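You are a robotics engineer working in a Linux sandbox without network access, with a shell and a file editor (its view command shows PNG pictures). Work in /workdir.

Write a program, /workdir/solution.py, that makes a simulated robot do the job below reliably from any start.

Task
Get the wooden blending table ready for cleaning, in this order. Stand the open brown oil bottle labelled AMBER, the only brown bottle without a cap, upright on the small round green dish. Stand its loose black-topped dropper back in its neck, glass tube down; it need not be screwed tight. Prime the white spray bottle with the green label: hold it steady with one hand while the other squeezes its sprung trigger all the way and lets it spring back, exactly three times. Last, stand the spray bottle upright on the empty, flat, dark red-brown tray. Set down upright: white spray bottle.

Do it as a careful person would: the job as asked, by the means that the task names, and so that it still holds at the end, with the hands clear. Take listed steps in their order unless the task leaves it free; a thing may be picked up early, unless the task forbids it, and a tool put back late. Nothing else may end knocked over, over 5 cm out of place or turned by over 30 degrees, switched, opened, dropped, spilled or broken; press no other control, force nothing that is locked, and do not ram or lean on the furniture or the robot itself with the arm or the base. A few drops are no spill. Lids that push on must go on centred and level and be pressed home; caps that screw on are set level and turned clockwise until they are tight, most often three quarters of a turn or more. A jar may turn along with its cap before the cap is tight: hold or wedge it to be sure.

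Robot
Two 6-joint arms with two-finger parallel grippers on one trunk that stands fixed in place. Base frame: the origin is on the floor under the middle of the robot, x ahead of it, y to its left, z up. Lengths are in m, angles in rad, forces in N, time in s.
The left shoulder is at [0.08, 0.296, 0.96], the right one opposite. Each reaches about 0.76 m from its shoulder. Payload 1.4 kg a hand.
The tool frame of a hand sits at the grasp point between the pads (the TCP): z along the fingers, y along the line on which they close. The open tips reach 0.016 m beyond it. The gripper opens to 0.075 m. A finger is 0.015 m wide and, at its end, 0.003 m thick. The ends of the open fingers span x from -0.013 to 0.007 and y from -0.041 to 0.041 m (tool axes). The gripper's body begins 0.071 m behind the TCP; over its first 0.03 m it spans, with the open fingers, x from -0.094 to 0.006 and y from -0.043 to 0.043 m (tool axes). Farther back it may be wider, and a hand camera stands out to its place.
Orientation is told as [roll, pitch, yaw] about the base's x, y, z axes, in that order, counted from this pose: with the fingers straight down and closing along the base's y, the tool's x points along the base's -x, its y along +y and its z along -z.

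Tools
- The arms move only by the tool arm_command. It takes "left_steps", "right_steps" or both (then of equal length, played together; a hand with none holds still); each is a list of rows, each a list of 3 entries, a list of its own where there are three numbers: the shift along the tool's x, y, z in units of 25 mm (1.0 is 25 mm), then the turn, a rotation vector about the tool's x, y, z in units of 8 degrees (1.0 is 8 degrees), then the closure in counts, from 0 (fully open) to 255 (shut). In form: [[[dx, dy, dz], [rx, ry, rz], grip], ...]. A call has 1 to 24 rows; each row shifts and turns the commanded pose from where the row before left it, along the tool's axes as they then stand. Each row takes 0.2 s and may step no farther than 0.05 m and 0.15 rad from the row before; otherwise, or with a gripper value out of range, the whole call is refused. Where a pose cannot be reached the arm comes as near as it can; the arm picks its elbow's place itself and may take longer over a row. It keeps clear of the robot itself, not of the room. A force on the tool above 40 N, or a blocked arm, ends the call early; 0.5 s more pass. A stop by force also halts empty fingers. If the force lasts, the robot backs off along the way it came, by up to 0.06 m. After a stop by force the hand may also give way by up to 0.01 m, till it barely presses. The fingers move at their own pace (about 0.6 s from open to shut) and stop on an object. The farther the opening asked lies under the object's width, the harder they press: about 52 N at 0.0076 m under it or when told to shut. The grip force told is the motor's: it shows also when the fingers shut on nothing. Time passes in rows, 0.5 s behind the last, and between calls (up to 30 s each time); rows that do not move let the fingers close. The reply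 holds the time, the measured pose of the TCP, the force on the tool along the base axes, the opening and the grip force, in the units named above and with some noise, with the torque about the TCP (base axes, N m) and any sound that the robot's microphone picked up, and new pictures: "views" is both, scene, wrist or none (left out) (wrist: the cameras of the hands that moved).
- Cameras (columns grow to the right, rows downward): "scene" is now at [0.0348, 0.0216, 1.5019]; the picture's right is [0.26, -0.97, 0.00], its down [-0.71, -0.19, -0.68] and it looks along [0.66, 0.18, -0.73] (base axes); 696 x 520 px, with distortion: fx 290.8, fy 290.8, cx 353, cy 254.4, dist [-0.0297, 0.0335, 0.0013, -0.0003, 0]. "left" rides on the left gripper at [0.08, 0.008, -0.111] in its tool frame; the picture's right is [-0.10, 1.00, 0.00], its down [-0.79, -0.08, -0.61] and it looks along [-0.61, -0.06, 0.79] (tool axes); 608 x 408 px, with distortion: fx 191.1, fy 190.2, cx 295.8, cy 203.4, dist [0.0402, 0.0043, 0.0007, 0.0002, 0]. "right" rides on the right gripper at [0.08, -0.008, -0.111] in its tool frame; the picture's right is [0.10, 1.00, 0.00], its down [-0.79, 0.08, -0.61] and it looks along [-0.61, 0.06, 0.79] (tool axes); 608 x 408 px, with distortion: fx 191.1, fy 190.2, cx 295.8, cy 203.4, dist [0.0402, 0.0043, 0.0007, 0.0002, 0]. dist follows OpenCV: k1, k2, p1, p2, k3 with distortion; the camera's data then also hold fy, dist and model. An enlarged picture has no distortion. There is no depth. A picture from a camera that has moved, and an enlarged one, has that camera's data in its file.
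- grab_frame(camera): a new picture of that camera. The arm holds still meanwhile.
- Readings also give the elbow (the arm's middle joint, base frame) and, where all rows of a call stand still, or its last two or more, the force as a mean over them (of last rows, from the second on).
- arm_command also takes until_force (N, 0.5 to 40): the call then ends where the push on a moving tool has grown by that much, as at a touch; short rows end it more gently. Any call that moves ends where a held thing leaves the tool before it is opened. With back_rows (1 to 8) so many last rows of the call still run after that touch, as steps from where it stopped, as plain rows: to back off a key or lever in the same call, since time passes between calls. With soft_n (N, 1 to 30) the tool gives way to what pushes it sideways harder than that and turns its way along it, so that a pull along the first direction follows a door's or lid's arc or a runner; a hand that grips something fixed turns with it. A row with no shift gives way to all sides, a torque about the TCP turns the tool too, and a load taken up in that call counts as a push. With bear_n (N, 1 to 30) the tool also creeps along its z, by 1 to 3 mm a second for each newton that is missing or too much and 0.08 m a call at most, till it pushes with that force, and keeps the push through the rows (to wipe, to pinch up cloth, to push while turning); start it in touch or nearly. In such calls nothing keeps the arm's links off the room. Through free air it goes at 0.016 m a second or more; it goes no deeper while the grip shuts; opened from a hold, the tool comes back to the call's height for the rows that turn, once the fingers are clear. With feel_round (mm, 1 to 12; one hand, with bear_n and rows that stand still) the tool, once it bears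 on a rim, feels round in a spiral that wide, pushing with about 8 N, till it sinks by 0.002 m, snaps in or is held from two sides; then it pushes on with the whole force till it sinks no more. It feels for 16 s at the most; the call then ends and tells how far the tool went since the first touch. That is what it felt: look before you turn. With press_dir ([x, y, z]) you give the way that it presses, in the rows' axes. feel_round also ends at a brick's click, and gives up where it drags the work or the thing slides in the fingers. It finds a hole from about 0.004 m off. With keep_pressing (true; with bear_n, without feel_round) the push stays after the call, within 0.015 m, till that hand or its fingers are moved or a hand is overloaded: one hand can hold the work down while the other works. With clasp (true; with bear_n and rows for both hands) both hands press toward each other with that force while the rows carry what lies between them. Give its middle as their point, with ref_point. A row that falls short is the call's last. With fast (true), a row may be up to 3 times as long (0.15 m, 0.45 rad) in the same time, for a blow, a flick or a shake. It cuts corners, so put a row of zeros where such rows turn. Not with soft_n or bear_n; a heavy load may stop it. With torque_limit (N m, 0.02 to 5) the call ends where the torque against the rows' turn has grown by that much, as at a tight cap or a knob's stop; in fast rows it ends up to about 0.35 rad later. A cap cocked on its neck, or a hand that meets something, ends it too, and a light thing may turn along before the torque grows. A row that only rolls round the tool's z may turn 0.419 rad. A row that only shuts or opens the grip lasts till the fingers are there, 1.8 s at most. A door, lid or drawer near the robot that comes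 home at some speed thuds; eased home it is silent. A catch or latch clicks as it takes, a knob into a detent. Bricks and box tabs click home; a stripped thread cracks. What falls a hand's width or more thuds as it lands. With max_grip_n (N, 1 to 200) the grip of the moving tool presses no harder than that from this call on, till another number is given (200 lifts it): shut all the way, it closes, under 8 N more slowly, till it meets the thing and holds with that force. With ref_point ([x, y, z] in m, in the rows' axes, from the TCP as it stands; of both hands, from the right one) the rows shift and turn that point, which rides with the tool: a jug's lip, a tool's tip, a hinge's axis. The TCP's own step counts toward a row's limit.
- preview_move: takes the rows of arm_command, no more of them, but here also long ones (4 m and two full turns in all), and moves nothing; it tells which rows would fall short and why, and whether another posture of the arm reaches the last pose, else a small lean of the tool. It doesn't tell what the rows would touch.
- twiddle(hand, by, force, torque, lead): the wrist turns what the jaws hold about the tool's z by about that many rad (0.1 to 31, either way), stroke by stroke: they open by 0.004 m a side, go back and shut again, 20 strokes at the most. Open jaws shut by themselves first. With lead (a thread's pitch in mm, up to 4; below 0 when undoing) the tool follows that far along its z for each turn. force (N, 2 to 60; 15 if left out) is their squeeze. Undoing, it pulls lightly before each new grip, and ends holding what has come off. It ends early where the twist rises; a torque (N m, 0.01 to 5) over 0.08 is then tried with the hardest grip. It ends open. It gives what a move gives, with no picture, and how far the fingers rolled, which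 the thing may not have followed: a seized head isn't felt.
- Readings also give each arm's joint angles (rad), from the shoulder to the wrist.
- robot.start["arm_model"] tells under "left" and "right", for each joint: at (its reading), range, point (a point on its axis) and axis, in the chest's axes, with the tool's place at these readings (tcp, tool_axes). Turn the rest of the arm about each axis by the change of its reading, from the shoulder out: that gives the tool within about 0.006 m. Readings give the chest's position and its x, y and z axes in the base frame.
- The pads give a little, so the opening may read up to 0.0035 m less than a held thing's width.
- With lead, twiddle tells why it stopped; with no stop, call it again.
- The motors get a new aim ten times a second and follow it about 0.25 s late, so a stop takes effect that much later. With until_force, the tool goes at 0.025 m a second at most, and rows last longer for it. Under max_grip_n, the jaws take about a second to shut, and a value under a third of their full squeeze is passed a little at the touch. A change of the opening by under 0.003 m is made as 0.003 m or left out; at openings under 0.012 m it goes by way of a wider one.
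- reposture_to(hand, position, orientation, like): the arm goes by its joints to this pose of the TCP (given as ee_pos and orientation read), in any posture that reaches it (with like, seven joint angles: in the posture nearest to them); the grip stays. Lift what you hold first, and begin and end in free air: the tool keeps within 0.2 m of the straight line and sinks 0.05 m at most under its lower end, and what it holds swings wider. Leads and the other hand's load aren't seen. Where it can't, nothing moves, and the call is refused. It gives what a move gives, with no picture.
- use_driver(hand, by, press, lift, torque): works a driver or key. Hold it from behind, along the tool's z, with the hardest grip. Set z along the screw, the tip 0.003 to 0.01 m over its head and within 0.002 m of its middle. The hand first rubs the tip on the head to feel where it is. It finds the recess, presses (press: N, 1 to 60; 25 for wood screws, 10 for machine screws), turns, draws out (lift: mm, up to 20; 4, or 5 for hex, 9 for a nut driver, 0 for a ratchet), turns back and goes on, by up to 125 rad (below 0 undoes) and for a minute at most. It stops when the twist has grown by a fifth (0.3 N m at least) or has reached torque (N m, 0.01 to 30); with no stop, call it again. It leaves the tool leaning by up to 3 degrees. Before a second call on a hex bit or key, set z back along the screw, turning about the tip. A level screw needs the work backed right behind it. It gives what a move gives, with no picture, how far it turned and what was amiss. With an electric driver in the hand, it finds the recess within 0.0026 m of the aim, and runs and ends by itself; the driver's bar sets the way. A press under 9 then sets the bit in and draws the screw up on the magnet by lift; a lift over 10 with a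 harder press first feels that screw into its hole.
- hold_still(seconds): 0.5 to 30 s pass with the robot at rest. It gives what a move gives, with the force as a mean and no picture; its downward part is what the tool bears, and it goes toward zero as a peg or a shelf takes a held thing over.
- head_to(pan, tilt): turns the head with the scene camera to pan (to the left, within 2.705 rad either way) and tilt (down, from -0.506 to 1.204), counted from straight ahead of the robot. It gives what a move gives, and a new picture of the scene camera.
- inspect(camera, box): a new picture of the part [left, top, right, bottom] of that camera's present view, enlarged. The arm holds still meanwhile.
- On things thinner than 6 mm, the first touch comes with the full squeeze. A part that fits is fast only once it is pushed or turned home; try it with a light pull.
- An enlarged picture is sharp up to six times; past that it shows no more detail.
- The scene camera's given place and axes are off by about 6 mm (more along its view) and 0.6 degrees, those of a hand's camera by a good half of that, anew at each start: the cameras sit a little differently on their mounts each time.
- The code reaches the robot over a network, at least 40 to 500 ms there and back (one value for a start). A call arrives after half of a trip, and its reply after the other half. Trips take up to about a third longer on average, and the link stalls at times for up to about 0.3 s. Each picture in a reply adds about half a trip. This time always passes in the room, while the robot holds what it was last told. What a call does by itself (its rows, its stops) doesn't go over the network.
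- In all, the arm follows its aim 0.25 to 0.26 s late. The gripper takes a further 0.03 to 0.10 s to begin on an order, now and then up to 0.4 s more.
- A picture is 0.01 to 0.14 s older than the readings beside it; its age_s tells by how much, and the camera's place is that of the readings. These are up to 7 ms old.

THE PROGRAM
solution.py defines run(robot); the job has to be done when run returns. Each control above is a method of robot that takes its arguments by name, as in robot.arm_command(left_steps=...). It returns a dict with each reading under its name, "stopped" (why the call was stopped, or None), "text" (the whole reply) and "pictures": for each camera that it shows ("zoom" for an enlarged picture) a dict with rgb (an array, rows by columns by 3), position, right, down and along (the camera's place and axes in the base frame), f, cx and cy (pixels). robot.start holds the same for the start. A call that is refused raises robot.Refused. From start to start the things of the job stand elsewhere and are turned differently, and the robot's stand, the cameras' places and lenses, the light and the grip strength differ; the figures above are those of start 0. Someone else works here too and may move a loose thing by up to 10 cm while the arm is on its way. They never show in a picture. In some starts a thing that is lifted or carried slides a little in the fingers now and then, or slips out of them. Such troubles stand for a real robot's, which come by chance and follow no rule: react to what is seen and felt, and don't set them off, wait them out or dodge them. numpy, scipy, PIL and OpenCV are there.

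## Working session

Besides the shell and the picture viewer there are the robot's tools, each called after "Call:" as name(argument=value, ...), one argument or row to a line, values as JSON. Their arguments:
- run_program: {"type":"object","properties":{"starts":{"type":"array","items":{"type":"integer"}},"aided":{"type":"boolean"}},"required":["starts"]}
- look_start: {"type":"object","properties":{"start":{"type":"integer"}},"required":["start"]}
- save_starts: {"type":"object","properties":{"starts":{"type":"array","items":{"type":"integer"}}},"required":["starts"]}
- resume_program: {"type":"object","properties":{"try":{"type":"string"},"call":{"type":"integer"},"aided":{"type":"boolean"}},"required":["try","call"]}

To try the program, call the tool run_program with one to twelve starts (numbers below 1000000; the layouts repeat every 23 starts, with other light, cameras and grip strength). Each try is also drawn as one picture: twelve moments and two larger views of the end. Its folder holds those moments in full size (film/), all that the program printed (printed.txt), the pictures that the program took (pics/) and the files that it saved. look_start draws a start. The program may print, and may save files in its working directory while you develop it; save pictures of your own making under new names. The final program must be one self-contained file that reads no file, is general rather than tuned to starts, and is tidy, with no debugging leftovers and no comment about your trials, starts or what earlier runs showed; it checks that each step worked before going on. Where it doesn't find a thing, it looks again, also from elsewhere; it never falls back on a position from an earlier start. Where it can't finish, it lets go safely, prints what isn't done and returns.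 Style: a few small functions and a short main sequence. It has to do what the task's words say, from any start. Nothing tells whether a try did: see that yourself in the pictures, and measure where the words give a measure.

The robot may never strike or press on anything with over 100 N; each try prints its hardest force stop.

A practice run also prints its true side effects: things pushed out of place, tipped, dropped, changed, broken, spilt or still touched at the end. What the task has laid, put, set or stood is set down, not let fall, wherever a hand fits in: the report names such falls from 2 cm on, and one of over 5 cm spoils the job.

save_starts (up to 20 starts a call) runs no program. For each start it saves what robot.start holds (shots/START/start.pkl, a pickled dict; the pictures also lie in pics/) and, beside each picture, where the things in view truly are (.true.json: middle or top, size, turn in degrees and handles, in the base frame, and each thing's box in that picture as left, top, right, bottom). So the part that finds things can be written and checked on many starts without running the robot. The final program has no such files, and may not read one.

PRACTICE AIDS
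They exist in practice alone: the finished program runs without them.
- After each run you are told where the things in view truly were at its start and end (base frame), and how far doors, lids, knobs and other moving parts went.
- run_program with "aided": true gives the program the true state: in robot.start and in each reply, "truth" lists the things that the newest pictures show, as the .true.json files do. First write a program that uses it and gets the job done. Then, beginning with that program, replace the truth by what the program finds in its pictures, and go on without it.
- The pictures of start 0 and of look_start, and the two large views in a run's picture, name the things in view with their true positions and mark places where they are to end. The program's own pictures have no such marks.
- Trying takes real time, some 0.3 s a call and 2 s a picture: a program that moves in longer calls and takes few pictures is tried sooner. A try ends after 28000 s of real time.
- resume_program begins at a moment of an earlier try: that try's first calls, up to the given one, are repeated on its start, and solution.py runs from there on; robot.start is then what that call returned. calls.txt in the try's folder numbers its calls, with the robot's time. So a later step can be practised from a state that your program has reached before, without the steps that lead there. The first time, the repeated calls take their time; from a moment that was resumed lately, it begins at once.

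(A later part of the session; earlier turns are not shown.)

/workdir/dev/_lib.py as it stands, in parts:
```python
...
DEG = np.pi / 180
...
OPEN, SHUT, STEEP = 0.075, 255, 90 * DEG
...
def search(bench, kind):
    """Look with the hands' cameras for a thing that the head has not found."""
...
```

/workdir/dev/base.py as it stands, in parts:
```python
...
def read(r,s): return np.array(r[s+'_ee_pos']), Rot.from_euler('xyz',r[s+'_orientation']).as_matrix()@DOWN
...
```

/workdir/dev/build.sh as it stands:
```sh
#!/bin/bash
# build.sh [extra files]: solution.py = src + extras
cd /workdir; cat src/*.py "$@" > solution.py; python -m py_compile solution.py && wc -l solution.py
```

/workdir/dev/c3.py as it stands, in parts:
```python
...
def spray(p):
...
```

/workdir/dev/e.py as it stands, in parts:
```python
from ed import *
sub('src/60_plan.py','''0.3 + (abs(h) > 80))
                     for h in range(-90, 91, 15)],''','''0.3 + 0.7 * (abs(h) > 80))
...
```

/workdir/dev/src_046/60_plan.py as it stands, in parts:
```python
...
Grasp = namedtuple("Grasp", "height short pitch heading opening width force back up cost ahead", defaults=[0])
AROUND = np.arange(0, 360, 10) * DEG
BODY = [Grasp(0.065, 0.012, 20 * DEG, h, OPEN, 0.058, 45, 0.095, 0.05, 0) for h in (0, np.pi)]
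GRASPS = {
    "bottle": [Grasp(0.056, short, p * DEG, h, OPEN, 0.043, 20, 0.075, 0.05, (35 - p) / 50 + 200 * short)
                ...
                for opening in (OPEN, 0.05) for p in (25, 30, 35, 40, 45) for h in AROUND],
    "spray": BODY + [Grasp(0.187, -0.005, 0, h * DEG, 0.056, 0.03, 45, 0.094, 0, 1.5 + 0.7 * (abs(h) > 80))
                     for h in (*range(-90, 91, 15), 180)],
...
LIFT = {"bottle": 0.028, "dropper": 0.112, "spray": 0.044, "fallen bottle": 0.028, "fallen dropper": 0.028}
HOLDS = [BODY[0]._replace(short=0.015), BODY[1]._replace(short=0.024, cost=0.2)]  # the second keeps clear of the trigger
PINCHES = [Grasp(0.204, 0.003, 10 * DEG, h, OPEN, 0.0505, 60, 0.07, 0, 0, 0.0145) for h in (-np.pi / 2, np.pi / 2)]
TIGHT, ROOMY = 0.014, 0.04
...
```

```bash
cd /workdir; cat src/80_main.py; cat dev/sim.py; nproc
```

```text
# ---------------------------------------------------------------- choosing where things go

def seats(bench, target):
    """The poses in which a thing may stand on or in its target, and what each costs."""
    askew = np.tile(np.arange(-15, 16, 5), 2) * DEG if target == "tray" else 0 * AROUND
    turns = askew + np.repeat([0, np.pi], 7) if target == "tray" else AROUND
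    foot, axes = bench.things[target]
    return [Pose(foot + SEAT[target] * UP, axes @ rot(UP * turn)) for turn in turns], 3 * np.abs(askew)


def hidden_place(bench):
    """A point of the table that the spray bottle hides from the head."""
    return bench.things["spray"].p * [1.4, 1.4, 1]


def shadow(bench):
    """A block for whatever may stand behind the spray bottle, as long as a thing is missing."""
    if len(bench.things) == len(THINGS) or "spray" not in bench.things:
        return []
    foot = bench.things["spray"].p
    return [(*(foot + 0.28 * level(bearing(foot)))[:2], bearing(foot), 0.17, 0.02, 0.02, TABLE, TABLE + 0.11)]


def free_spots(bench, kind):
    """Poses on the bare table, well away from its edge and from the other things."""
    blocks, radius = bench.blocks(kind) + shadow(bench), 0.075 if kind == "spray" else 0.05
    points = [(x, y) for x in np.arange(bench.edge + INSET, 0.62, 0.03) for y in np.arange(-0.24, 0.25, 0.03)
              if gaps(np.array([(x, y, TABLE + z, radius) for z in (-0.02, 0.05)]), blocks).min() > 0]
    if not points:
        raise Setback(f"there is no room to put the {kind} aside")
    return [standing(point, yaw) for point in points for yaw in YAWS.get(kind, AROUND)]


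def plan_move(bench, kind, goals, costs, target=None):
    onto = blocks_of(target, bench.things[target]) if target else []
    blocks = bench.blocks(kind, target) + (shadow(bench) if kind == "spray" else [])
    return plan_carry(bench.arms, kind, bench.things[kind], goals, costs, blocks, onto)


def onward_merits(bench, poses):
    """For each pose of the spray bottle, how well it can be taken from there to the tray."""
    blocks, best = bench.blocks("spray", "tray"), np.full(len(poses), -np.inf)
    for arm in bench.arms:
        for grasp in GRASPS["spray"]:
            put = put_merits(arm, "spray", grasp, seats(bench, "tray")[0], blocks).max()
            if put > -np.inf:
                best = np.maximum(best, put + put_merits(arm, "spray", grasp, poses, blocks) - grasp.cost)
    return best


def plan_righting(bench, kind, target):
    """How to take a fallen thing so that it can be turned upright, or else to lay it where that can be done; or None."""
    fallen, (steep, upright) = FALLEN[kind], RIGHTING[kind]
    blocks, (foot, axes) = bench.blocks(fallen), bench.things[fallen]
    onward = [put_merits(arm, kind, upright, seats(bench, target)[0], bench.blocks(fallen, target)).max() for arm in bench.arms]
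    onward = np.clip(onward, -1 if kind == "bottle" else None, 0)[:, None]  # the bottle can be stood down on the way

    def merits_of(poses):
        ends = [standing(pose.p, bearing(pose.p - arm.base)) for arm in bench.arms for pose in poses]
        return ends, onward + [np.minimum(put_merits(arm, fallen, steep, poses, blocks), put_merits(arm, kind, upright, part, blocks))
                               for arm, part in zip(bench.arms, (ends[:len(poses)], ends[len(poses):]))]

    lies = [Pose(foot, axes @ rot(UP * turn * DEG)) for turn in (0, 10, -10, 20, -20)]
    for lie in lies[:3]:
        ends, merits = merits_of([lie])
        if merits.max() > -np.inf:
            return Carry(bench.arms[merits.argmax()], fallen, steep, lie, ends[merits.argmax()])
    spots = free_spots(bench, fallen)
    costs = -2 * merits_of(spots)[1].max(0)
    return next(filter(None, (plan_carry(bench.arms, fallen, lie, spots, costs, blocks, []) for lie in lies)), None)


def plan_bringing(bench, kind, target):
    return plan_move(bench, kind, *seats(bench, target), target) if kind in bench.things else plan_righting(bench, kind, target)


def plan_relay(bench, kind, target):
    """How to stand a thing between the arms and near its target, or None."""
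    spots = free_spots(bench, kind)
    costs = np.array([10 * (abs(spot.p[1]) + apart(spot, bench.things[target])) for spot in spots])
    return plan_move(bench, kind, spots, costs) if kind in bench.things else None


def times_tried(bench, pose):
    """How often the spray bottle has stood like this when it was in the way or was to be primed."""
    return sum(apart(pose, tried) < 0.05 for tried in bench.tried)


def nearness(poses, a, b):
    """For each pose, 1 if it stands on the line from a to b, down to 0 at some distance from it."""
    points, way = np.array([pose.p - a for pose in poses])[:, :2], (b - a)[:2]
    share = (points @ way / (way @ way + 1e-9)).clip(0, 1)
    return ramp(np.linalg.norm(points - share[:, None] * way, axis=1), 0.24, 0.06)


# ---------------------------------------------------------------- the steps

LUCK = np.random.default_rng(0)  # varies the side from which the dropper is tried again


def new_seat(load, target):
    """Find the target again and choose a seat on it that suits the grasp, or None."""
    bench = load.bench
    bench.survey([target])
    if target not in bench.seen:
        load.carry_over(load.source, target)
        bench.survey([target])
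    if target not in bench.things:
        return None
    goals, costs = seats(bench, target)
    merits = put_merits(load.arm, load.kind, load.grasp, goals, bench.blocks(target)) - costs
    merits += (target == "bottle") * LUCK.random(len(goals))
    return goals[merits.argmax()] if merits.max() > -np.inf else None


def deliver(load, goal, target):
    """Take a load to goal, or to a seat on target that is chosen anew; if that can't be done, put it back."""
    patience = 12 if load.kind == "dropper" else 4
    for attempt in range(patience + 3):
        try:
            load.lift()
            if target and (attempt or not goal):
                goal = new_seat(load, target)
            if not goal or attempt >= patience:
                goal, target = load.source, None
            load.set_down(goal, target)
            break
        except Setback as trouble:
            if not load.arm.holding:
                load.release()
                raise
            print(trouble)
    if target == "bottle":
        settle(load.bench, load.arm, grasp_stance(load.grasp, goal))
    else:
        load.release()
    let_go(load.bench, load.arm)


def carry(bench, plan, target=None):
    if not plan:
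        raise Setback("there is no way to reach and carry the thing")
    take_hold(bench, *plan[:4])
    deliver(Load(bench, *plan[:3]), plan.goal, target)


def lay_nearer(bench, plan):
    arm, kind, grasp, source, goal = plan
    take_hold(bench, arm, kind, grasp, source)
    del bench.things[kind]
    arm.move(pose_at(hover(kind, grasp, source)), near=0.004)
    travel(bench, arm, hover(kind, grasp, goal), load_of(kind, grasp))
    arm.move(pose_at(grasp_stance(grasp, goal)), step=0.008, near=0.004)
    bench.things[kind] = goal
    let_go(bench, arm)


def stand_up(bench, plan, kind, target):
    """Take a fallen thing from above, turn it upright in the air and carry it on to its target."""
    arm, grasp = plan.arm, RIGHTING[kind][1]
    take_hold(bench, *plan[:4])
    del bench.things[plan.kind]
    arm.move(shifted(arm.pose, 0.05 * UP))
    arm.move(pose_at(hover(kind, grasp, plan.goal)), step=0.02)
    arm.grasp, bench.things[kind] = grasp, riding(arm.pose, within(pose_at(grasp_stance(grasp, plan.goal)), plan.goal))
    load = Load(bench, arm, kind, grasp)
    load.source = plan.goal
    deliver(load, None, target)


def clear_away(bench, kind):
    """Stand the spray bottle where it neither hides nor hinders the other things, least of all this one."""
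    where = {other: bench.things[other].p if other in bench.things else hidden_place(bench) for other in THINGS}
    spots = free_spots(bench, "spray")
    costs = 8 * np.max([nearness(spots, 0 * UP, where[other]) for other in ("bottle", "dish", "dropper")], 0)
    for other in {kind, "dropper"}:
        ends = np.array([where[other], where["dish"]])
        base = min((arm.base for arm in bench.arms), key=lambda base: np.linalg.norm(ends - base, axis=1).max())
        lines = [ends, (base, ends[0]), (base, ends[1])]
        costs += (10 if other == kind else 5) * np.max([nearness(spots, *line) for line in lines], 0)
    bench.tried.append(bench.things["spray"])
    costs += 8 * np.array([times_tried(bench, spot) for spot in spots])
    costs -= 0.3 * priming_merits(bench.arms, spots, bench.blocks("spray"))[0].clip(-1)
    carry(bench, plan_move(bench, "spray", spots, costs))
    bench.clearings += 1


def restand_spray(bench):
    """Stand the spray bottle where both hands can prime it and from where it can go to the tray."""
    spots = free_spots(bench, "spray")
    merits = np.array([-2 * apart(spot, bench.things["spray"]) - times_tried(bench, spot) for spot in spots])
    if bench.strokes < 3:
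        merits += priming_merits(bench.arms, spots, bench.blocks("spray"))[0]
    keep = np.argsort(-merits)[:400 if bench.strokes < 3 else None]
    spots, merits = [spots[k] for k in keep], merits[keep]
    if "tray" in bench.things:
        merits += 0.5 * onward_merits(bench, spots).clip(-4)
    carry(bench, plan_move(bench, "spray", spots, -merits))


def search(bench, kind):
    """Look with the hands' cameras for a thing that the head has not found."""
    for arm in bench.arms:
        for heading in (-30 * DEG * np.sign(arm.base[1]), 0):
            if not bench.knows(kind):
                travel(bench, arm, np.r_[arm.base + 0.24 * level(heading) + 0.19 * UP, heading, 40 * DEG])
                bench.find(bench.cameras[arm], bench.cameras[arm].look(), kind)
                travel(bench, arm, arm.home)
    if not bench.knows(kind):
        raise Setback(f"the {kind} is not to be seen")


def bring(bench, kind, target):
    """Put a thing onto or into its target, or else do what must come before that."""
    missing = [other for other in (THINGS if kind == "bottle" else (kind, target)) if not bench.knows(other)]
    may_clear = kind != "spray" and "spray" in bench.things and bench.clearings < 3
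    if missing and may_clear and not bench.clearings:
        return clear_away(bench, kind)
    for other in missing:
        search(bench, other)
    plan = plan_bringing(bench, kind, target)
    if plan and plan.kind == kind:
        carry(bench, plan, target)
    elif plan and plan.grasp.pitch > STEEP:
        stand_up(bench, plan, kind, target)
    elif plan:
        lay_nearer(bench, plan)
    elif kind == "spray":
        restand_spray(bench)
    elif may_clear and plan_bringing(bench.without("spray"), kind, target):
        clear_away(bench, kind)
    elif (plan := plan_relay(bench, kind, target)) or not may_clear:
        carry(bench, plan)
    else:
        clear_away(bench, kind)


def seat_dropper(bench):
    if not placed(bench, "dropper", "bottle"):
        return bring(bench, "dropper", "bottle")
    search(bench, "bottle")
    goals, blocks = seats(bench, "bottle")[0], bench.blocks("dropper", "bottle")
    grasp = next(grasp for grasp in GRASPS["dropper"] if grasp.pitch > 32 * DEG)
    merits = np.array([put_merits(arm, "dropper", grasp, goals, blocks) + 2 * LUCK.random(len(goals)) for arm in bench.arms])
    if merits.max() == -np.inf:
        raise Setback("the dropper is out of reach")
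    side, k = np.unravel_index(merits.argmax(), merits.shape)
    arm, stance = bench.arms[side], grasp_stance(grasp, goals[k])
    close_in(bench, arm, "bottle", grasp, raised(stance, 0.004))
    settle(bench, arm, stance)
    let_go(bench, arm)


def prime(bench):
    """One hand holds the body while the other pinches the trigger against the collar and lets it spring back."""
    search(bench, "spray")
    (merit_here,), (way,) = priming_merits(bench.arms, [bench.things["spray"]], bench.blocks("spray"))
    if merit_here < 1.3 or times_tried(bench, bench.things["spray"]) > 1:
        return restand_spray(bench)
    bench.tried.append(bench.things["spray"])
    holder, hold, squeezer, pinch = way
    take_hold(bench, holder, "spray", hold, bench.things["spray"])
    close_in(bench, squeezer, "spray", pinch, grasp_stance(pinch, bench.things["spray"]))
    while bench.strokes < 3:
        full = squeezer.jaws(0, pinch.force) or abs(squeezer.width - pinch.width) < 0.002
        if not (squeezer.jaws(OPEN) or full):
            raise Setback("the trigger did not go all the way")
        bench.strokes += 1
    let_go(bench, squeezer)
    let_go(bench, holder)


def placed(bench, kind, target):
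    """Whether a thing stood upright on or in its target when both were last seen."""
    if kind in bench.things and target in bench.things:
        local = within(bench.things[target], bench.things[kind])
        if target == "tray":
            there = (np.abs(place(local, SHAPES["spray"][0][1][:48])[:, :2]) < [0.069, 0.049]).all()
        else:
            there = np.hypot(*local.p[:2]) < (0.016 if target == "dish" else 0.021)
        bench.placed[kind] = there and lean(bench.things[kind]) < LEANING
    return bench.placed.get(kind, False)


def withdraw(bench):
    """Open the hands, the higher one first, and take them clear of the table."""
    for arm in sorted(bench.arms, key=lambda arm: -arm.pose.p[2]):
        for _ in range(2):
            try:
                if arm.grasp or np.linalg.norm(arm.pose.p - arm.home[:3]) > 0.06:
                    let_go(bench, arm)
                break
            except Setback as trouble:
                print(trouble)


TURNS = 16
STEPS = [
    ("stand the bottle on the dish", lambda b: placed(b, "bottle", "dish"), lambda b: bring(b, "bottle", "dish")),
    ("stand the dropper in the neck", lambda b: placed(b, "dropper", "bottle") and b.seated, seat_dropper),
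    ("prime the spray bottle", lambda b: b.strokes == 3, prime),
    ("stand the spray bottle on the tray", lambda b: placed(b, "spray", "tray"), lambda b: bring(b, "spray", "tray")),
]


def run(robot):
    bench = Bench(robot)
    for arm in bench.arms:
        leave_start(arm)
    bench.survey()
    bench.gauge()
    for turns_left in range(TURNS, -1, -1):
        bench.survey()
        to_do = [(name, act) for name, done, act in STEPS if not done(bench)]
        if not to_do or not turns_left:
            break
        try:
            to_do[0][1](bench)
        except (Setback, robot.Refused) as trouble:
            print(trouble)
            withdraw(bench)
    print("Not done: " + "; ".join(name for name, _ in to_do) if to_do else "Done.")
"""kinematic dry run of the planning flow: sim.py first last [seeds]"""
from data import *
import _lib as M, time, io, contextlib, os
from multiprocessing import Pool
import warnings; warnings.simplefilter('ignore')
class Fake:
    def __init__(s,start): s.start=start; s.r={k:v for k,v in start.items() if k!='pictures'}; s.r['stopped']=None
    def arm_command(s,**k):
        side='left' if 'left_steps' in k else 'right'; r=s.r=dict(s.r)
        p=np.array(r[side+'_ee_pos']); R=Rotation.from_euler('xyz',r[side+'_orientation']).as_matrix()@FINGERS_DOWN
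        for d,t,g in k[side+'_steps']: p=p+R@np.array(d)*.025; R=R@rot(np.array(t)*8*DEG)
        r[side+'_ee_pos']=p; r[side+'_orientation']=Rotation.from_matrix(R@FINGERS_DOWN).as_euler('xyz')
        arm=B.arms[side=='right']; r[side+'_width']=arm.grasp.width if g==255 else OPEN*(1-g/255); return r
def layout(s):
    f=f'/workdir/dev/lay{s}.pkl'
    if not os.path.exists(f):
        d,T=shot(s); T={('bottle' if k=='amber' else k):standing(p,y) for k,(p,y) in T.items()}
        V=View(d['pictures']['scene']); S=Sight(V,wood_colour(V)[0]); e=front_edge(S)
        pickle.dump(({k:tuple(v) for k,v in T.items()},e,clutter(S,e,T)),open(f,'wb'))
    T,e,c=pickle.load(open(f,'rb')); dx,dy=T['dropper'][0][:2]
    c=[(max(b[0],dx+.15+(.085 if b[1]>dy-.06 else .13)),*b[1:]) for b in c]
    return {k:Pose(*v) for k,v in T.items()},e,c
RAD=dict(bottle=.03,dropper=.03,dish=.045,tray=.095,spray=.06)
def trial(a):
    global B
    s,seed=a; rng=np.random.default_rng(1000*s+seed); T,edge,clut=layout(s); d,_=shot(s); V=View(d['pictures']['scene']); log=[]
    FK=os.environ.get('FALL'); o=np.array(eval(os.environ.get('OFF','0,0'))+(0,))/1000
    T={k:shifted(v,o) for k,v in T.items()}; edge+=o[0]; clut=[(b[0]+o[0],b[1]+o[1],*b[2:]) for b in clut]
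    if FK:
        src=T.pop(FK)
        for _ in range(1000):
            u=rng.random(); q=standing(src.p*u+(1-u)*T['dish'].p+rng.normal(size=3)*.05,rng.uniform(0,6.28))
            balls=np.c_[place(q,LOADS[FALLEN[FK]][:,:3]),LOADS[FALLEN[FK]][:,3]]
            if q.p[0]>edge+.05 and gaps(balls,clut+[b for k in T for b in blocks_of(k,shifted(T[k],.03*UP*(k in('dish','tray'))))]).min()>.003: break
        T[FALLEN[FK]]=q; log.append(f'[{q.p[:2].round(2)} {yaw_of(q)/DEG:.0f}]')
        if FK=='dropper': T['bottle']=shifted(T['dish'],.004*UP)
    elif seed:
        for _ in range(100):
            k=['bottle','dropper','dish','tray','spray'][rng.integers(5)]; q=shifted(T[k],level(rng.uniform(0,7))*rng.uniform(.04,.1))
            if q.p[0]>edge+RAD[k] and all(apart(q,T[o])>RAD[k]+RAD[o]+.01 for o in T if o!=k) and gaps(np.array([[*q.p[:2],TABLE+.05,RAD[k]]]),clut)[0]>.01 and min(np.hypot(q.p[0]-.08,q.p[1]-y) for y in(.3,-.3))<.68:
                T[k]=q; log.append(f'[{k} moved]'); break
    def hidden(k):
        free=uncovered(V,[place(T['spray'],c) for _,c in SHAPES['spray']])
        return k!='spray' and np.hypot(*T['spray'].p[:2])<np.hypot(*T[k].p[:2]) and sample(free,V.pixels(cloud_of(k,T[k]))).mean()<.55
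    def survey(b,kinds=THINGS):
        b.seen={k for k in T if k.split()[-1] in kinds and not hidden(k)}; b.things.update({k:T[k] for k in b.seen}); b.edge,b.clutter=edge,clut
    def init(b,robot):
        global B; B=b; binit(b,robot)
    def carry(b,plan,target=None):
        if plan: log.append(f"{plan.kind}>{target or plan.goal.p[:2].round(2)}:{plan.arm.side[0]}{'n' if plan.grasp.height>.1 else ''}")
        ocarry(b,plan,target); p=b.things[plan.kind]
        T[plan.kind]=Pose(p.p+rng.normal(size=3)*[.003,.003,0]*(target is None),rot(UP*rng.normal()*.03)@p.R)
    def search(b,k): log.append('search '+k); k=k if k in T else FALLEN[k]; b.things[k]=T[k]
    def stand_up(b,plan,kind,target):
        log.append(f'UP:{plan.arm.side[0]}'); ostand(b,plan,kind,target); del T[plan.kind]; T[kind]=b.things[kind]
        if FK: raise StopIteration
    def lay(b,plan):
        log.append(f'lay>{plan.goal.p[:2].round(2)}:{plan.arm.side[0]}{plan.grasp.pitch/DEG:.0f}'); olay(b,plan); p=plan.goal
        T[plan.kind]=Pose(p.p+rng.normal(size=3)*[.008,.008,0],rot(UP*rng.normal()*.08)@p.R)
    M.stand_up=stand_up; M.lay_nearer=lay
    def prime(b):
        oprime(b)
        if b.strokes==3: log.append('prime')
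    def settle(b,*a): b.seated=True
    M.Bench.survey=survey; M.Bench.__init__=init; M.carry=carry; M.search=search; M.settle=settle; M.STEPS[2]=(*M.STEPS[2][:2],prime); M.TURNS=6 if FK else 12
    out=io.StringIO(); t=time.time()
    with contextlib.redirect_stdout(out):
        try: M.run(Fake(d))
        except StopIteration: print('Done.')
    out=out.getvalue().strip().split('\n')
    return out[-1]=='Done.',len([l for l in log if '>' in l]),f"{s}/{seed} {time.time()-t:.0f}s {' '.join(log)} {sorted(set(out[:-1])) or ''} {'' if out[-1]=='Done.' else 'FAIL'}"
binit=M.Bench.__init__; ocarry=M.carry; ostand=M.stand_up; olay=M.lay_nearer; oprime=M.prime
M.Camera.zoom=M.Camera.find_mount=M.confirm=M.sight_in=M.Load.sight=M.Load.sight_by_head=M.Bench.gauge=lambda *a,**k:None
if __name__=='__main__':
    ss=eval(sys.argv[1]); seeds=eval(sys.argv[2]); R=[]
    with Pool(2) as p:
        for r in p.imap(trial,[(s,k) for s in ss for k in seeds]):
            R.append(r)
            if len(sys.argv)>3 or not r[0] or r[1]>5 or "'" in r[2]: print(r[2],flush=True)
    print('ok',sum(r[0] for r in R),'of',len(R),'mean carries',np.mean([r[1] for r in R]),'neck',np.mean([r[2].count(':ln')+r[2].count(':rn') for r in R]))
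2
```

```bash
cd /workdir; cp -r src dev/src_063
python - <<'E'
import re
f='src/60_plan.py'; s=open(f).read()
s=s.replace('''"spray": BODY + [Grasp(0.187''','''"spray": BODY[:1] + [Grasp(0.187''')
open(f,'w').write(s)
E
cd dev; timeout 560 python sim.py 'range(23)' '[0]' v
```

```text
0/0 11s bottle>dish:l dropper>bottle:l search spray spray>[0.46 0.09]:l search spray prime spray>tray:l  
1/0 8s bottle>dish:l dropper>bottle:l search spray spray>[0.47 0.12]:ln search spray prime spray>tray:rn  
2/0 9s bottle>dish:l dropper>bottle:l search spray prime spray>[ 0.46 -0.06]:ln spray>tray:rn  
3/0 6s spray>[ 0.46 -0.18]:ln bottle>dish:l dropper>bottle:l search spray prime spray>tray:ln  
4/0 9s bottle>dish:l dropper>bottle:l search spray spray>[ 0.46 -0.18]:ln search spray prime spray>tray:rn  
5/0 5s spray>[ 0.48 -0.09]:l bottle>dish:l dropper>bottle:l search spray prime spray>tray:rn  
6/0 7s bottle>dish:l dropper>bottle:l search spray prime spray>tray:rn  
7/0 3s spray>[ 0.45 -0.09]:r bottle>dish:l dropper>bottle:l search spray prime spray>tray:r  
8/0 10s spray>[ 0.6  -0.24]:rn bottle>dish:r dropper>bottle:l search spray spray>[ 0.52 -0.15]:rn search spray prime spray>tray:rn  
9/0 8s spray>[ 0.42 -0.21]:rn bottle>dish:l dropper>bottle:l search spray prime spray>tray:rn  
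10/0 6s bottle>dish:l dropper>bottle:l search spray prime spray>tray:rn  
11/0 11s bottle>dish:l dropper>bottle:l search spray spray>[ 0.6  -0.06]:ln search spray prime spray>tray:rn  
12/0 8s bottle>dish:l dropper>bottle:l search spray prime spray>tray:rn  
13/0 8s spray>[ 0.36 -0.12]:rn bottle>dish:l dropper>bottle:l search spray prime spray>tray:ln  
14/0 9s bottle>dish:l dropper>bottle:l search spray spray>[0.45 0.03]:rn search spray prime spray>tray:ln  
15/0 6s bottle>dish:l dropper>bottle:l search spray spray>[ 0.47 -0.03]:r search spray prime spray>tray:r  
16/0 9s bottle>dish:l dropper>bottle:l search spray prime spray>tray:r  
17/0 11s spray>[0.47 0.24]:rn bottle>dish:r dropper>bottle:l search spray prime spray>tray:rn  
18/0 10s bottle>dish:l dropper>bottle:l search spray spray>[0.4  0.12]:r search spray prime spray>tray:r  
19/0 5s bottle>dish:l dropper>bottle:l search spray prime spray>tray:rn  
20/0 15s spray>[ 0.53 -0.18]:ln bottle>dish:l dropper>bottle:l search spray spray>[ 0.53 -0.15]:ln search spray prime spray>tray:ln  
21/0 13s spray>[ 0.41 -0.18]:ln bottle>dish:l dropper>bottle:l search spray prime spray>tray:rn  
22/0 16s spray>[ 0.62 -0.24]:rn bottle>dish:l dropper>bottle:l search spray spray>[ 0.47 -0.15]:r search spray prime spray>tray:r  
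ok 23 of 23 mean carries 3.9130434782608696 neck 1.391304347826087
```

```bash
cd /workdir; cat dev/hook.py; ls runs | tail -40; ls runs/046_start5012; grep -n -i "carry\|grasp" runs/046_start5012/log.txt | head -20
```

```text
# ================= DEV HOOK
import pickle, time as _time
np.set_printoptions(precision=3, suppress=True, linewidth=170)
LOG = []; TRUTH = {}; _KEY = {'dropper bottle':'bottle','card dish':'dish','dropper cap':'dropper','trigger bottle of glass cleaner':'spray','card tray':'tray'}
_HALF = dict(bottle=.0465, dish=.005, dropper=.055, spray=.135, tray=.006)
class Spy:
    def __init__(s, robot): s.robot = robot; s.start = robot.start; s.Refused = robot.Refused; s.n = 0; s.t = 0; s.note(robot.start)
    def note(s, r):
        s.t = r.get('time_s', s.t)
        if r.get('pictures'):
            new = {}
            for t in r.get('truth', []) or []:
                k = 'trigger' if t['name'] == 'spray bottle trigger' else _KEY.get(t['name'])
                if k: new.setdefault(k, []).append(t)
            TRUTH.update(new)
            for P in r['pictures'].values(): P['call'] = s.n
    def __getattr__(s, name):
        def call(**k):
            r = getattr(s.robot, name)(**k); s.n += 1; s.note(r)
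            if name == 'arm_command':
                side = 'left' if 'left_steps' in k else 'right'
                LOG.append(dict(what='cmd', n=s.n, side=side, rows=k.get(side+'_steps'), r={a:b for a,b in r.items() if a not in ('pictures','truth')}))
                pass
            if r.get('stopped') or r.get('heard'): say('TEXT', r.get('heard'), r.get('stopped'))
            return r
        return call
_HALF.update({'fallen bottle': 0, 'fallen dropper': 0})
_MID = {'fallen bottle': [-.0095, 0, .0224], 'fallen dropper': [-.019, 0, .008]}
def true_of(k, p):
    k = k.split()[-1]
    return min(TRUTH.get(k) or [dict(centre=[np.nan]*3, yaw=0, tilt=0)], key=lambda t: np.linalg.norm(np.array(t['centre'])-p))
def off(k, pose):
    t = true_of(k, pose.p)
    return f"-true {((place(pose, np.array(_MID.get(k, _HALF[k]*UP)))-t['centre'])*1000).round(1)} lean {lean(pose)/DEG:.1f}/{t['tilt']}" + (f" yaw {yaw_of(pose)/DEG:.0f}/{t['yaw']%360-180:.0f}" if k in YAWS else '')
OUT = open('log.txt', 'w')
def say(*a): print(f'#{SPY.n} t{SPY.t:.0f}', *a, flush=True, file=OUT)
_vinit = View.__init__
def _v(self, picture, turn=np.eye(3), shift=np.zeros(3)):
    _vinit(self, picture, turn, shift); self.args = (picture, turn, shift)
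View.__init__ = _v
_sinit = Sight.__init__
def _s(self, view, wood, covers=()):
    _sinit(self, view, wood, covers); self.args = (view.args, wood, list(covers))
Sight.__init__ = _s
def _plain(p): return None if p is None else (p.p, p.R)
_locate = locate; _fit = fit; _DEPTH = [0]
def _kind(shape): return next((k for k, v in SHAPES.items() if v is shape), '?')
def locate(sight, kind, guess, reach, **k):
    _DEPTH[0] += 1; pose, q = _locate(sight, kind, guess, reach, **k); _DEPTH[0] -= 1
    LOG.append(dict(what='locate', n=SPY.n, sights=[sight.args], kind=kind, guess=_plain(guess), reach=reach, k=k, pose=_plain(pose), q=q, truth=dict(TRUTH)))
    say(f'  locate {kind} q{q:.2f} -guess', ((pose.p-guess.p)*1000).round(1), off(kind, pose))
    return pose, q
def fit(sight, shape, guess, spread, start=None, rounds=1, pivot=None):
    pose, q = _fit(sight, shape, guess, spread, start, rounds, pivot)
    if not _DEPTH[0]:
        kind = _kind(shape)
        LOG.append(dict(what='fit', n=SPY.n, sights=[sight.args], kind=kind, guess=_plain(guess), spread=spread, start=_plain(start), pose=_plain(pose), q=q, truth=dict(TRUTH)))
        say(f'  fit {kind} q{q:.2f} -guess', ((pose.p-guess.p)*1000).round(1), off(kind, pose))
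    return pose, q
_lower = Load.lower
def _l(self, goal):
    say('lower from', ((self.pose.p-goal.p)*1000).round(1))
    was = self.local
    try: _lower(self, goal)
    finally: say('lowered to', ((riding(self.arm.pose, was).p-goal.p)*1000).round(1))
Load.lower = _l
_jaws = Arm.jaws
def _j(self, opening, force=30):
    heard = _jaws(self, opening, force)
    if force == PINCHES[0].force or getattr(self, 'pinched', 0):
        self.pinched = force == PINCHES[0].force
        if 'truth' in self.robot.start:
            self.robot.grab_frame(camera=self.side); t = true_of('spray', self.pose.p)
            say('PINCH', self.width, TRUTH.get('trigger', [{}])[0].get('now'), t['centre'], t['tilt'], t['yaw'])
    if opening == 0: say('shut', self.side, self.width, self.reply[self.side+'_gripper_force'], 'shift', (self.shift*1000).round(1), 'turn', (rotvec(self.turn)/DEG).round(1))
    return heard
Arm.jaws = _j
_tube = tube_line
def tube_line(sight, back, pose, reach):
    r = _tube(sight, back, pose, reach); d = ((r[1]-sight.view.pixels(place(pose, r[0])))*r[2]).sum(1)
    LOG.append(dict(what='tube', n=SPY.n, side=sight.args, back=back.args, pose=_plain(pose), line=r))
    say('  tube px', d[[0,-1]].round(1), 'sure', r[3].mean().round(2)); return r
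_sight = Load.sight
def _ls(self, target, reach):
    _sight(self, target, reach)
    if target:
        a, b = true_of(self.kind, self.pose.p), true_of(target, self.pose.p)
        est = place(self.pose, _HALF[self.kind]*UP) - self.bench.things[target].p - _HALF[target]*UP
        say('REL est', (est*1000).round(1), 'err', ((est-np.array(a['centre'])+b['centre'])*1000).round(1))
Load.sight = _ls
_carry = carry
def carry(bench, plan, target=None):
    if plan: say('PLAN', plan.kind, '->', target, plan.arm.side, f'z{plan.grasp.height} p{plan.grasp.pitch/DEG:.0f} h{(yaw_of(bench.things[plan.kind])+plan.grasp.heading)/DEG:.0f}->{(yaw_of(plan.goal)+plan.grasp.heading)/DEG:.0f}', bench.things[plan.kind].p[:2], plan.goal.p[:2])
    _carry(bench, plan, target)
_ln = lay_nearer
def lay_nearer(bench, plan):
    say('PLAN lay', plan.kind, plan.arm.side, f'p{plan.grasp.pitch/DEG:.0f} h{(yaw_of(plan.source)+plan.grasp.heading)/DEG:.0f}->{(yaw_of(plan.goal)+plan.grasp.heading)/DEG:.0f}', plan.source.p[:2], plan.goal.p[:2]); _ln(bench, plan)
_su = stand_up
def stand_up(bench, plan, kind, target):
    say('PLAN up', plan.kind, plan.arm.side, f'h{yaw_of(plan.source)/DEG:.0f}->{yaw_of(plan.goal)/DEG:.0f}', plan.source.p[:2]); _su(bench, plan, kind, target)
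_survey = Bench.survey
def _sv(self, *a):
    _survey(self, *a); say('SURVEY', 'unseen', [k for k in THINGS if k not in self.seen], 'gone', [k for k in THINGS if k not in self.things], 'fallen', [k for k in FALLEN.values() if k in self.things], 'edge', round(self.edge, 3), 'clutter', len(self.clutter))
    LOG.append(dict(what='state', n=SPY.n, things={k: _plain(p) for k, p in self.things.items()}, clutter=self.clutter, edge=self.edge, truth=dict(TRUTH)))
Bench.survey = _sv
_cd = collar_down
def collar_down(bench, arm):
    r = _cd(bench, arm); p = bench.things['bottle'].p; a, b = true_of('dropper', p), true_of('bottle', p)
    say('COLLAR', r, 'true', ((np.array(a['centre']) - b['centre']) * 1000).round(), a['tilt'], b['tilt']); return r
_si = sight_in
def sight_in(bench, arm, kind, reach):
    _si(bench, arm, kind, reach)
    if reach > .02: say('HAND', arm.side, 'shift', (arm.shift*1000).round(1), 'turn', (rotvec(arm.turn)/DEG).round(1))
_fm = Camera.find_mount
def _m(self, view):
    _DEPTH[0] += 1; _fm(self, view); _DEPTH[0] -= 1; say('MOUNT', self.name, (self.offset*1000).round(1))
Camera.find_mount = _m
_init = Setback.__init__
def _sb(self, *a):
    _init(self, *a); say('SETBACK', *a)
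Setback.__init__ = _sb
_run = run
def run(robot):
    global SPY
    SPY = Spy(robot)
    try: _run(SPY)
    except Exception:
        import traceback; print(traceback.format_exc()[-900:])
    finally:
        pickle.dump(LOG, open('log.pkl', 'wb'))
TURNS = 12
_gauge = Bench.gauge
def _g(self):
    _gauge(self); say('GAUGE', (self.scene.offset*1000).round(1))
Bench.gauge = _g
_lm = Load.move
def _lmv(self, goal, **k):
    _lm(self, goal, **k)
    if self.kind == 'dropper' and k.get('step') == 0.008: say('  TIP', ((self.pose.p-goal.p)*1000).round(1), round((goal.p[2]-TABLE-.024)*1000))
Load.move = _lmv
046_start5015
046_start5016
046_start5017
046_start5018
046_start5019
046_start5020
046_start5021
046_start5022
046_start5026
047_start5003
047_start5012
047_start5022
047_start5026
048_start7000
048_start7001
048_start7002
048_start7003
048_start7004
048_start7005
048_start7006
048_start7007
048_start7008
048_start7009
048_start7010
048_start7011
049_start7006
050_start7006
051_start7006
052_start7006
053_start7006
054_start7006
055_start7006
056_start7006
057_start7006
058_start7006
059_start7006
060_start7006
061_start7006
062_start7006
063_start7006
calls.txt
film
film.png
log.pkl
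log.txt
pics
printed.txt
solution.py
```

```bash
cd /workdir; cat > dev/gs.py <<'E'
"""spray carries by grasp type and their setbacks, from the hook logs"""
import glob,re,pickle,sys,os
import numpy as np
from collections import Counter, defaultdict
R=defaultdict(list)
for d in sorted(glob.glob('/workdir/runs/0*_start*')):
    n=int(os.path.basename(d)[:3])
    if not (25<=n<=47 or n>=64) or n in (29,30,37,45) or not os.path.exists(d+'/log.txt'): continue
    L=open(d+'/log.txt').read().split('\n'); yaw=None
    for i,l in enumerate(L):
        m=re.search(r'locate spray.* yaw (-?\d+)/(-?\d+)',l)
        if m: yaw=int(m.group(1))
        m=re.search(r'PLAN spray -> (\w+) (\w+) z([\d.]+) p\d+ h(-?\d+)',l)
        if m:
            rel=(int(m.group(4))-yaw+180)%360-180
            kind='neck' if float(m.group(3))>.1 else ('back' if abs(rel)<90 else 'front')
            sb=[]
            for l2 in L[i+1:]:
                if 'PLAN' in l2 or 'PINCH' in l2: break
                if 'SETBACK' in l2: sb.append(l2.split('SETBACK')[1].strip())
            R[kind].append((os.path.basename(d),rel,sb))
for k,v in R.items():
    print(k,len(v),'with setbacks',sum(bool(x[2]) for x in v))
    for x in v:
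        if x[2]: print('   ',x)
E
python dev/gs.py
```

```text
front 56 with setbacks 6
    ('027_start43', -180, ['the bottle is not to be seen', 'the bottle is not to be seen', 'the bottle is not to be seen', 'the bottle is not to be seen', 'the bottle is not to be seen', 'the bottle is not to be seen', 'the bottle is not to be seen', 'the bottle is not to be seen', 'the bottle is not to be seen', 'the bottle is not to be seen'])
    ('031_start56', -180, ['the spray bottle is not in the middle of the tray'])
    ('032_start57', -180, ['the spray bottle is not in the middle of the tray'])
    ('038_start762206', -180, ['the spray bottle is not in the middle of the tray'])
    ('041_start1', -180, ['the bottle is not to be seen'])
    ('041_start2', -180, ['the bottle is not to be seen', 'the bottle is not to be seen', 'the bottle is not to be seen', 'the bottle is not to be seen', 'the bottle is not to be seen'])
neck 108 with setbacks 16
    ('025_start25', -75, ['the spray bottle is not in the middle of the tray'])
    ('026_start23', -30, ['the spray bottle is not in the middle of the tray'])
    ('031_start45', 60, ['the right hand has lost its hold'])
    ('032_start58', -30, ['there is no way to reach and carry the thing', 'there is no way to reach and carry the thing', 'there is no way to reach and carry the thing', 'there is no way to reach and carry the thing', 'there is no way to reach and carry the thing', 'there is no way to reach and carry the thing', 'there is no way to reach and carry the thing', 'there is no way to reach and carry the thing', 'there is no way to reach and carry the thing'])
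    ('032_start68', 60, ['the right hand has lost its hold', 'the spray is not to be seen', 'the spray is not to be seen', 'the spray is not to be seen', 'the spray is not to be seen', 'the spray is not to be seen', 'the spray is not to be seen', 'the spray is not to be seen', 'the spray is not to be seen'])
    ('038_start23000', -30, ['the spray bottle is not in the middle of the tray'])
    ('038_start269402', 30, ['the left hand has lost its hold'])
    ('039_start1673', 75, ['there is no way to reach and carry the thing', 'there is no way to reach and carry the thing', 'there is no way to reach and carry the thing', 'there is no way to reach and carry the thing', 'there is no way to reach and carry the thing', 'there is no way to reach and carry the thing', 'there is no way to reach and carry the thing'])
    ('039_start2573', 75, ['the left arm was stopped: stopped in row 1 (left hand): the held thing left the tool; the commanded pose is now the measured one'])
    ('041_start1', -75, ['there is no way to reach and carry the thing'])
    ('041_start1673', 90, ['the right hand has lost its hold', 'the spray is not to be seen', 'the spray is not to be seen', 'the spray is not to be seen', 'the spray is not to be seen', 'the spray is not to be seen', 'the spray is not to be seen'])
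    ('041_start773', -75, ['the bottle is not to be seen', 'the bottle is not to be seen'])
    ('042_start1673', 90, ['the right hand has lost its hold'])
    ('042_start3', 30, ['the left hand has lost its hold'])
    ('044_start5004', 60, ['the left arm was stopped: stopped in row 1 (left hand): the held thing left the tool; the commanded pose is now the measured one'])
    ('047_start5012', 0, ['the left hand has lost its hold'])
back 54 with setbacks 7
    ('032_start65', 0, ['the left hand has lost its hold', 'the spray is not to be seen', 'the spray is not to be seen', 'the spray is not to be seen', 'the spray is not to be seen', 'the spray is not to be seen', 'the spray is not to be seen', 'the spray is not to be seen', 'the spray is not to be seen', 'the spray is not to be seen', 'the spray is not to be seen'])
    ('038_start433670', 0, ['the left arm was stopped: stopped in row 4 (left hand): the force on the tool passed its limit at 68 N (the readings are from after the stop); the commanded pose is now the measured one', 'the spray came to rest too high'])
    ('042_start5', 0, ['the left hand has lost its hold'])
    ('042_start5', 0, ['there is no way to reach and carry the thing', 'there is no way to reach and carry the thing', 'there is no way to reach and carry the thing'])
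    ('043_start5', 0, ['the left hand has lost its hold'])
    ('046_start5021', 0, ['the right hand has lost its hold'])
    ('046_start5021', 0, ['the right hand has lost its hold'])
```

```bash
cd /workdir; python - <<'E'
f='src/60_plan.py'; s=open(f).read()
s=s.replace('''"spray": BODY[:1] + [Grasp(0.187''','''"spray": BODY + [Grasp(0.187''')
s=s.replace('''BODY = [Grasp(0.065, 0.012, 20 * DEG, h, OPEN, 0.058, 45, 0.095, 0.05, 0) for h in (0, np.pi)]
''','''BODY = [Grasp(0.065, 0.012, 20 * DEG, 0, OPEN, 0.058, 45, 0.095, 0.05, 0),
        Grasp(0.065, 0.024, 20 * DEG, np.pi, OPEN, 0.058, 45, 0.095, 0.05, 0.2)]  # keeps the palm clear of the trigger
''')
s=s.replace('''HOLDS = [BODY[0]._replace(short=0.015), BODY[1]._replace(short=0.024, cost=0.2)]  # the second keeps clear of the trigger
''','''HOLDS = [BODY[0]._replace(short=0.015), BODY[1]]
''')
open(f,'w').write(s)
f='dev/sim.py'; s=open(f).read()
s=s.replace("""{'n' if plan.grasp.height>.1 else ''}")""","""{'n' if plan.grasp.height>.1 else 'f' if plan.kind=='spray' and plan.grasp.heading>1 else ''}")""")
open(f,'w').write(s)
E
cd dev; timeout 560 python sim.py 'range(23)' '[0]' v | cut -c1-170 | sed 's/search spray //g; s/bottle>dish:. //; s/dropper>bottle:. //'; cat loose.py res.py
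```

```text
0/0 12s spray>[0.46 0.09]:l prime spray>tray:l  
1/0 7s spray>[0.47 0.12]:lf prime spray>tray:rn  
2/0 10s prime spray>[ 0.46 -0.06]:ln spray>tray:rn  
3/0 7s spray>[ 0.46 -0.18]:ln prime spray>tray:ln  
4/0 13s spray>[ 0.46 -0.18]:lf prime spray>tray:lf  
5/0 6s spray>[ 0.48 -0.09]:l prime spray>tray:rn  
6/0 4s prime spray>tray:rf  
7/0 3s spray>[ 0.45 -0.09]:r prime spray>tray:r  
8/0 11s spray>[ 0.6  -0.24]:rn spray>[ 0.52 -0.15]:rn prime spray>tray:rn  
9/0 4s spray>[ 0.42 -0.21]:rf prime spray>tray:rf  
10/0 4s prime spray>tray:rf  
11/0 7s spray>[ 0.45 -0.03]:ln prime spray>tray:rf  
12/0 9s prime spray>tray:rn  
13/0 6s spray>[ 0.36 -0.12]:rf prime spray>tray:ln  
14/0 8s spray>[0.45 0.03]:rn prime spray>tray:lf  
15/0 7s spray>[ 0.47 -0.03]:r prime spray>tray:r  
16/0 9s prime spray>tray:r  
17/0 13s spray>[0.47 0.24]:rn prime spray>tray:rn  
18/0 10s spray>[0.4  0.12]:r prime spray>tray:r  
19/0 6s prime spray>tray:rn  
20/0 16s spray>[ 0.53 -0.21]:rf spray>[0.41 0.  ]:rf prime spray>tray:ln  
21/0 13s spray>[ 0.41 -0.18]:ln prime spray>tray:rn  
22/0 15s spray>[ 0.62 -0.24]:rn spray>[ 0.47 -0.15]:r prime spray>tray:r  
ok 23 of 23 mean carries 3.9130434782608696 neck 0.8695652173913043


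# fixture: primed already; loosen the grip after the first lifts of the spray bottle
_b2 = Bench.__init__
def _bb(self, robot):
    _b2(self, robot); self.strokes = 3
    self.things['dish'] = standing(TRUTH['dish'][0]['centre']); self.placed.update(bottle=True, dropper=True)
Bench.__init__ = _bb
_lift = Load.lift; LOOSE = [3]
def tell(what, arm):
    arm.robot.grab_frame(camera='scene'); t = TRUTH['spray'][0]
    say('TRUE', what, t['centre'], 'tilt', t['tilt'], 'hand', stance_of(arm.pose)[:3], round(stance_of(arm.pose)[4] / DEG), 'w', arm.width, 'lead', round((arm.command.p - arm.reading.p)[2] * 1000))
def _lf(self):
    _lift(self)
    if self.kind == 'spray' and self.grasp.height < .1 and LOOSE[0] and not getattr(self, 'loosened', 0):
        LOOSE[0] -= 1; self.loosened = 1; a = self.arm; tell('lifted', a); z = a.reading.p[2]
        for f, w in [(0, w) for w in (.058, .0583, .0586, .059, .0593, .0596, .06, .061, .062, .064)]:
            grip = SHUT if f else int(SHUT * (1 - w / OPEN))
            a.reply = a.robot.arm_command(**{a.side + '_steps': [[[0, 0, 0], [0, 0, 0], grip]] + [[[0, 0, 0], [0, 0, 0], SHUT]]}, max_grip_n=f or 45)
            if a.reply['stopped']: a.command = a.reading
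            tell('step', a)
            if TRUTH['spray'][0]['centre'][2] < 1.09: break
        a.reply = a.robot.arm_command(**{a.side + '_steps': [[[0, 0, 0], [0, 0, 0], SHUT]]}, max_grip_n=45)
        tell(f'slid at {f} N', a)
        a.move(shifted(a.pose, -.022 * UP)); tell('down', a); self.sight(None, .03); a.lose_hold()
Load.lift = _lf
_rel = Load.release
def _r(self):
    tell('before release', self.arm); say('EST', self.pose.p, round(lean(self.pose) / DEG), 'slid', round(self.slid * 1000))
    j = Arm.jaws
    def jj(arm, *a): tell('before opening', arm); return j(arm, *a)
    Arm.jaws = jj
    try: _rel(self)
    finally: Arm.jaws = j
    tell('released', self.arm)
Load.release = _r
TURNS = 5


# resume support: take the finished steps from the truth
_binit = Bench.__init__
def _b(self, robot):
    robot.start = dict(robot.start, pictures={s: robot.grab_frame(camera=s)['pictures'][s] for s in ('left', 'right')})
    _binit(self, robot)
    robot.grab_frame(camera='scene')
    self.handled |= {'bottle'}
    d = np.array(TRUTH['dish'][0]['centre']); b = true_of('bottle', d); c = true_of('dropper', d)
    if np.linalg.norm((b['centre'] - d)[:2]) < .02:
        self.things['bottle'] = Pose(np.array(b['centre']) - .0465 * UP, np.eye(3)); self.handled |= {'dropper'}
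        if np.linalg.norm((c['centre'] - d)[:2]) < .02:
            self.things['dropper'] = shifted(self.things['bottle'], .02 * UP); self.seated = c['tilt'] < 4
Bench.__init__ = _b
def leave_start(arm): pass
```

```bash
cd /workdir; dev/build.sh dev/hook.py dev/res.py dev/loose.py; wc -l solution.py
```

```text
1795 solution.py
1795 solution.py
```

Call:
resume_program(
  try="048_start7006",
  call=256,
  aided=true,
)

```text
start 7006: the program ran to its end; ended at 564 s after 238 calls; force stops 0; side effects: spray tipped; spray on the floor; spray was dropped, not set down; picture: runs/064_start7006/film.png
truly, at the start (base frame, m): dropper bottle middle [0.679, 0.155, 0.977], turned 9.0 degrees; card dish middle [0.5, 0.196, 0.935], turned -73.0 degrees; dropper cap middle [0.57, 0.3, 0.985], turned -90.0 degrees; trigger bottle of glass cleaner middle [0.522, 0.052, 1.065], turned -63.0 degrees; spray bottle trigger middle [0.505, 0.085, 1.155], turned to -0.0 degrees (shut 0.0, open 20.0); card tray middle [0.468, -0.155, 0.936], turned -30.0 degrees; dropper bottle middle [0.712, 0.257, 0.977], turned -43.0 degrees; dropper bottle middle [0.718, 0.306, 0.977], turned -133.0 degrees; dropper bottle middle [0.718, 0.359, 0.977], turned 72.0 degrees; dropper bottle middle [0.677, 0.501, 0.977], turned -126.0 degrees; dropper cap middle [0.712, 0.257, 1.004], turned -43.0 degrees; dropper cap middle [0.718, 0.306, 1.004], turned -133.0 degrees; dropper cap middle [0.718, 0.359, 1.004], turned 72.0 degrees; blotter stand middle [0.74, -0.25, 0.95], turned -90.0 degrees; dropper cap middle [0.677, 0.501, 1.004], turned -126.0 degrees
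truly, at the end (base frame, m): dropper bottle middle [0.505, 0.188, 0.981], turned 15.0 degrees; card dish middle [0.5, 0.196, 0.935], turned -73.0 degrees; dropper cap middle [0.505, 0.188, 1.01], turned -84.0 degrees; trigger bottle of glass cleaner middle [0.352, 0.151, 0.027], turned 65.0 degrees; spray bottle trigger middle [0.418, 0.08, 0.025], turned to -0.0 degrees (shut 0.0, open 20.0); card tray middle [0.468, -0.155, 0.936], turned -30.0 degrees
truly, parts that move: spray bottle trigger turns from 0 (shut) to 20 (open) degrees: -0 at the start, -0 to -0 on the way, -0 at the end
the left hand has lost its hold
the left hand has lost its hold
the left hand has lost its hold
the left hand has lost its hold
the spray is not to be seen
Not done: stand the spray bottle on the tray
```

```bash
cd /workdir; grep -E "TRUE|EST|PLAN|SETBACK|TEXT|shut" runs/064_start7006/log.txt | grep -v "TRUE step" | cut -c1-190
```

```text
#21 t304 PLAN spray -> tray left z0.065 p20 h321->330 [0.449 0.034] [ 0.466 -0.152]
#38 t326 shut left 0.0561 40.7 shift [-30.8   9.1  -5.6] turn [-0.1 -5.3  1.3]
#51 t339 TRUE lifted [0.438, 0.043, 1.086] tilt 11 hand [0.432 0.047 1.04 ] 20 w 0.0551 lead 85
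#55 t342 TRUE slid at 0 N [0.438, 0.042, 1.087] tilt 11 hand [0.432 0.047 1.041] 20 w 0.0547 lead 84
#57 t344 TRUE down [0.436, 0.043, 1.076] tilt 10 hand [0.431 0.048 1.03 ] 19 w 0.0547 lead 73
#59 t344 SETBACK the left hand has lost its hold
#60 t344 TRUE before release [0.436, 0.043, 1.076] tilt 10 hand [0.428 0.067 1.028] 20 w 0.0547 lead 73
#60 t344 EST [0.436 0.061 0.93 ] 10 slid 29
#68 t357 TRUE before opening [0.431, 0.057, 1.066] tilt 2 hand [0.431 0.077 1.016] 8 w 0.0547 lead 1
#72 t362 TRUE released [0.432, 0.054, 1.065] tilt 1 hand [0.41  0.096 1.   ] 20 w 0.0748 lead 5
#81 t371 PLAN spray -> tray left z0.065 p20 h319->330 [0.433 0.055] [ 0.466 -0.152]
#93 t389 shut left 0.0561 40.6 shift [-22.8   4.4   3.1] turn [-0.1 -5.1  1.7]
#104 t401 TRUE lifted [0.431, 0.054, 1.105] tilt 1 hand [0.417 0.069 1.039] 20 w 0.0561 lead 84
#108 t405 TRUE slid at 0 N [0.417, 0.072, 1.07] tilt 8 hand [0.427 0.065 1.086] 11 w 0.0405 lead 38
#109 t406 SETBACK the left hand has lost its hold
#110 t406 TRUE before release [0.419, 0.07, 1.068] tilt 5 hand [0.428 0.063 1.085] 9 w 0.0405 lead 18
#110 t406 EST [0.456 0.044 1.024] 11 slid 0
#112 t410 TRUE before opening [0.434, 0.062, 1.071] tilt 12 hand [0.445 0.055 1.086] 16 w 0.0405 lead 4
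#116 t415 TRUE released [0.412, 0.079, 1.065] tilt 1 hand [0.406 0.088 0.997] 20 w 0.0745 lead 1
#125 t425 PLAN spray -> tray left z0.065 p20 h315->330 [0.413 0.078] [ 0.467 -0.153]
#138 t443 shut left 0.0561 40.4 shift [-20.2   3.9   4.8] turn [-0.5 -4.6  2.6]
#149 t455 TRUE lifted [0.408, 0.08, 1.106] tilt 1 hand [0.397 0.096 1.041] 20 w 0.0561 lead 79
#153 t458 TRUE slid at 0 N [0.402, 0.089, 1.068] tilt 5 hand [0.406 0.09  1.084] 12 w 0.0428 lead 36
#154 t460 SETBACK the left hand has lost its hold
#155 t460 TRUE before release [0.405, 0.087, 1.067] tilt 2 hand [0.407 0.088 1.081] 10 w 0.0428 lead 17
#155 t460 EST [0.433 0.066 1.019] 11 slid 0
#157 t464 TRUE before opening [0.421, 0.08, 1.07] tilt 9 hand [0.425 0.081 1.084] 16 w 0.0428 lead 1
#161 t469 TRUE released [0.401, 0.091, 1.065] tilt 0 hand [0.391 0.115 0.998] 20 w 0.0748 lead -1
#170 t478 PLAN spray -> tray left z0.065 p20 h313->330 [0.403 0.091] [ 0.466 -0.153]
#182 t496 shut left 0.0561 40.2 shift [-20.7   3.3   5. ] turn [-0.7 -4.3  3.2]
#191 t507 SETBACK the left hand has lost its hold
#192 t507 TRUE before release [0.397, 0.101, 1.068] tilt 5 hand [0.396 0.103 1.057] 16 w 0.052 lead 7
#192 t507 EST [0.416 0.086 0.991] 5 slid 0
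#193 t507 TRUE before opening [0.397, 0.101, 1.068] tilt 5 hand [0.396 0.103 1.057] 16 w 0.052 lead 7
#198 t513 TRUE released [0.369, 0.105, 1.064] tilt 7 hand [0.369 0.133 0.997] 20 w 0.0751 lead -10
#200 t518 TEXT thud, thud None
#228 t556 SETBACK the spray is not to be seen
```

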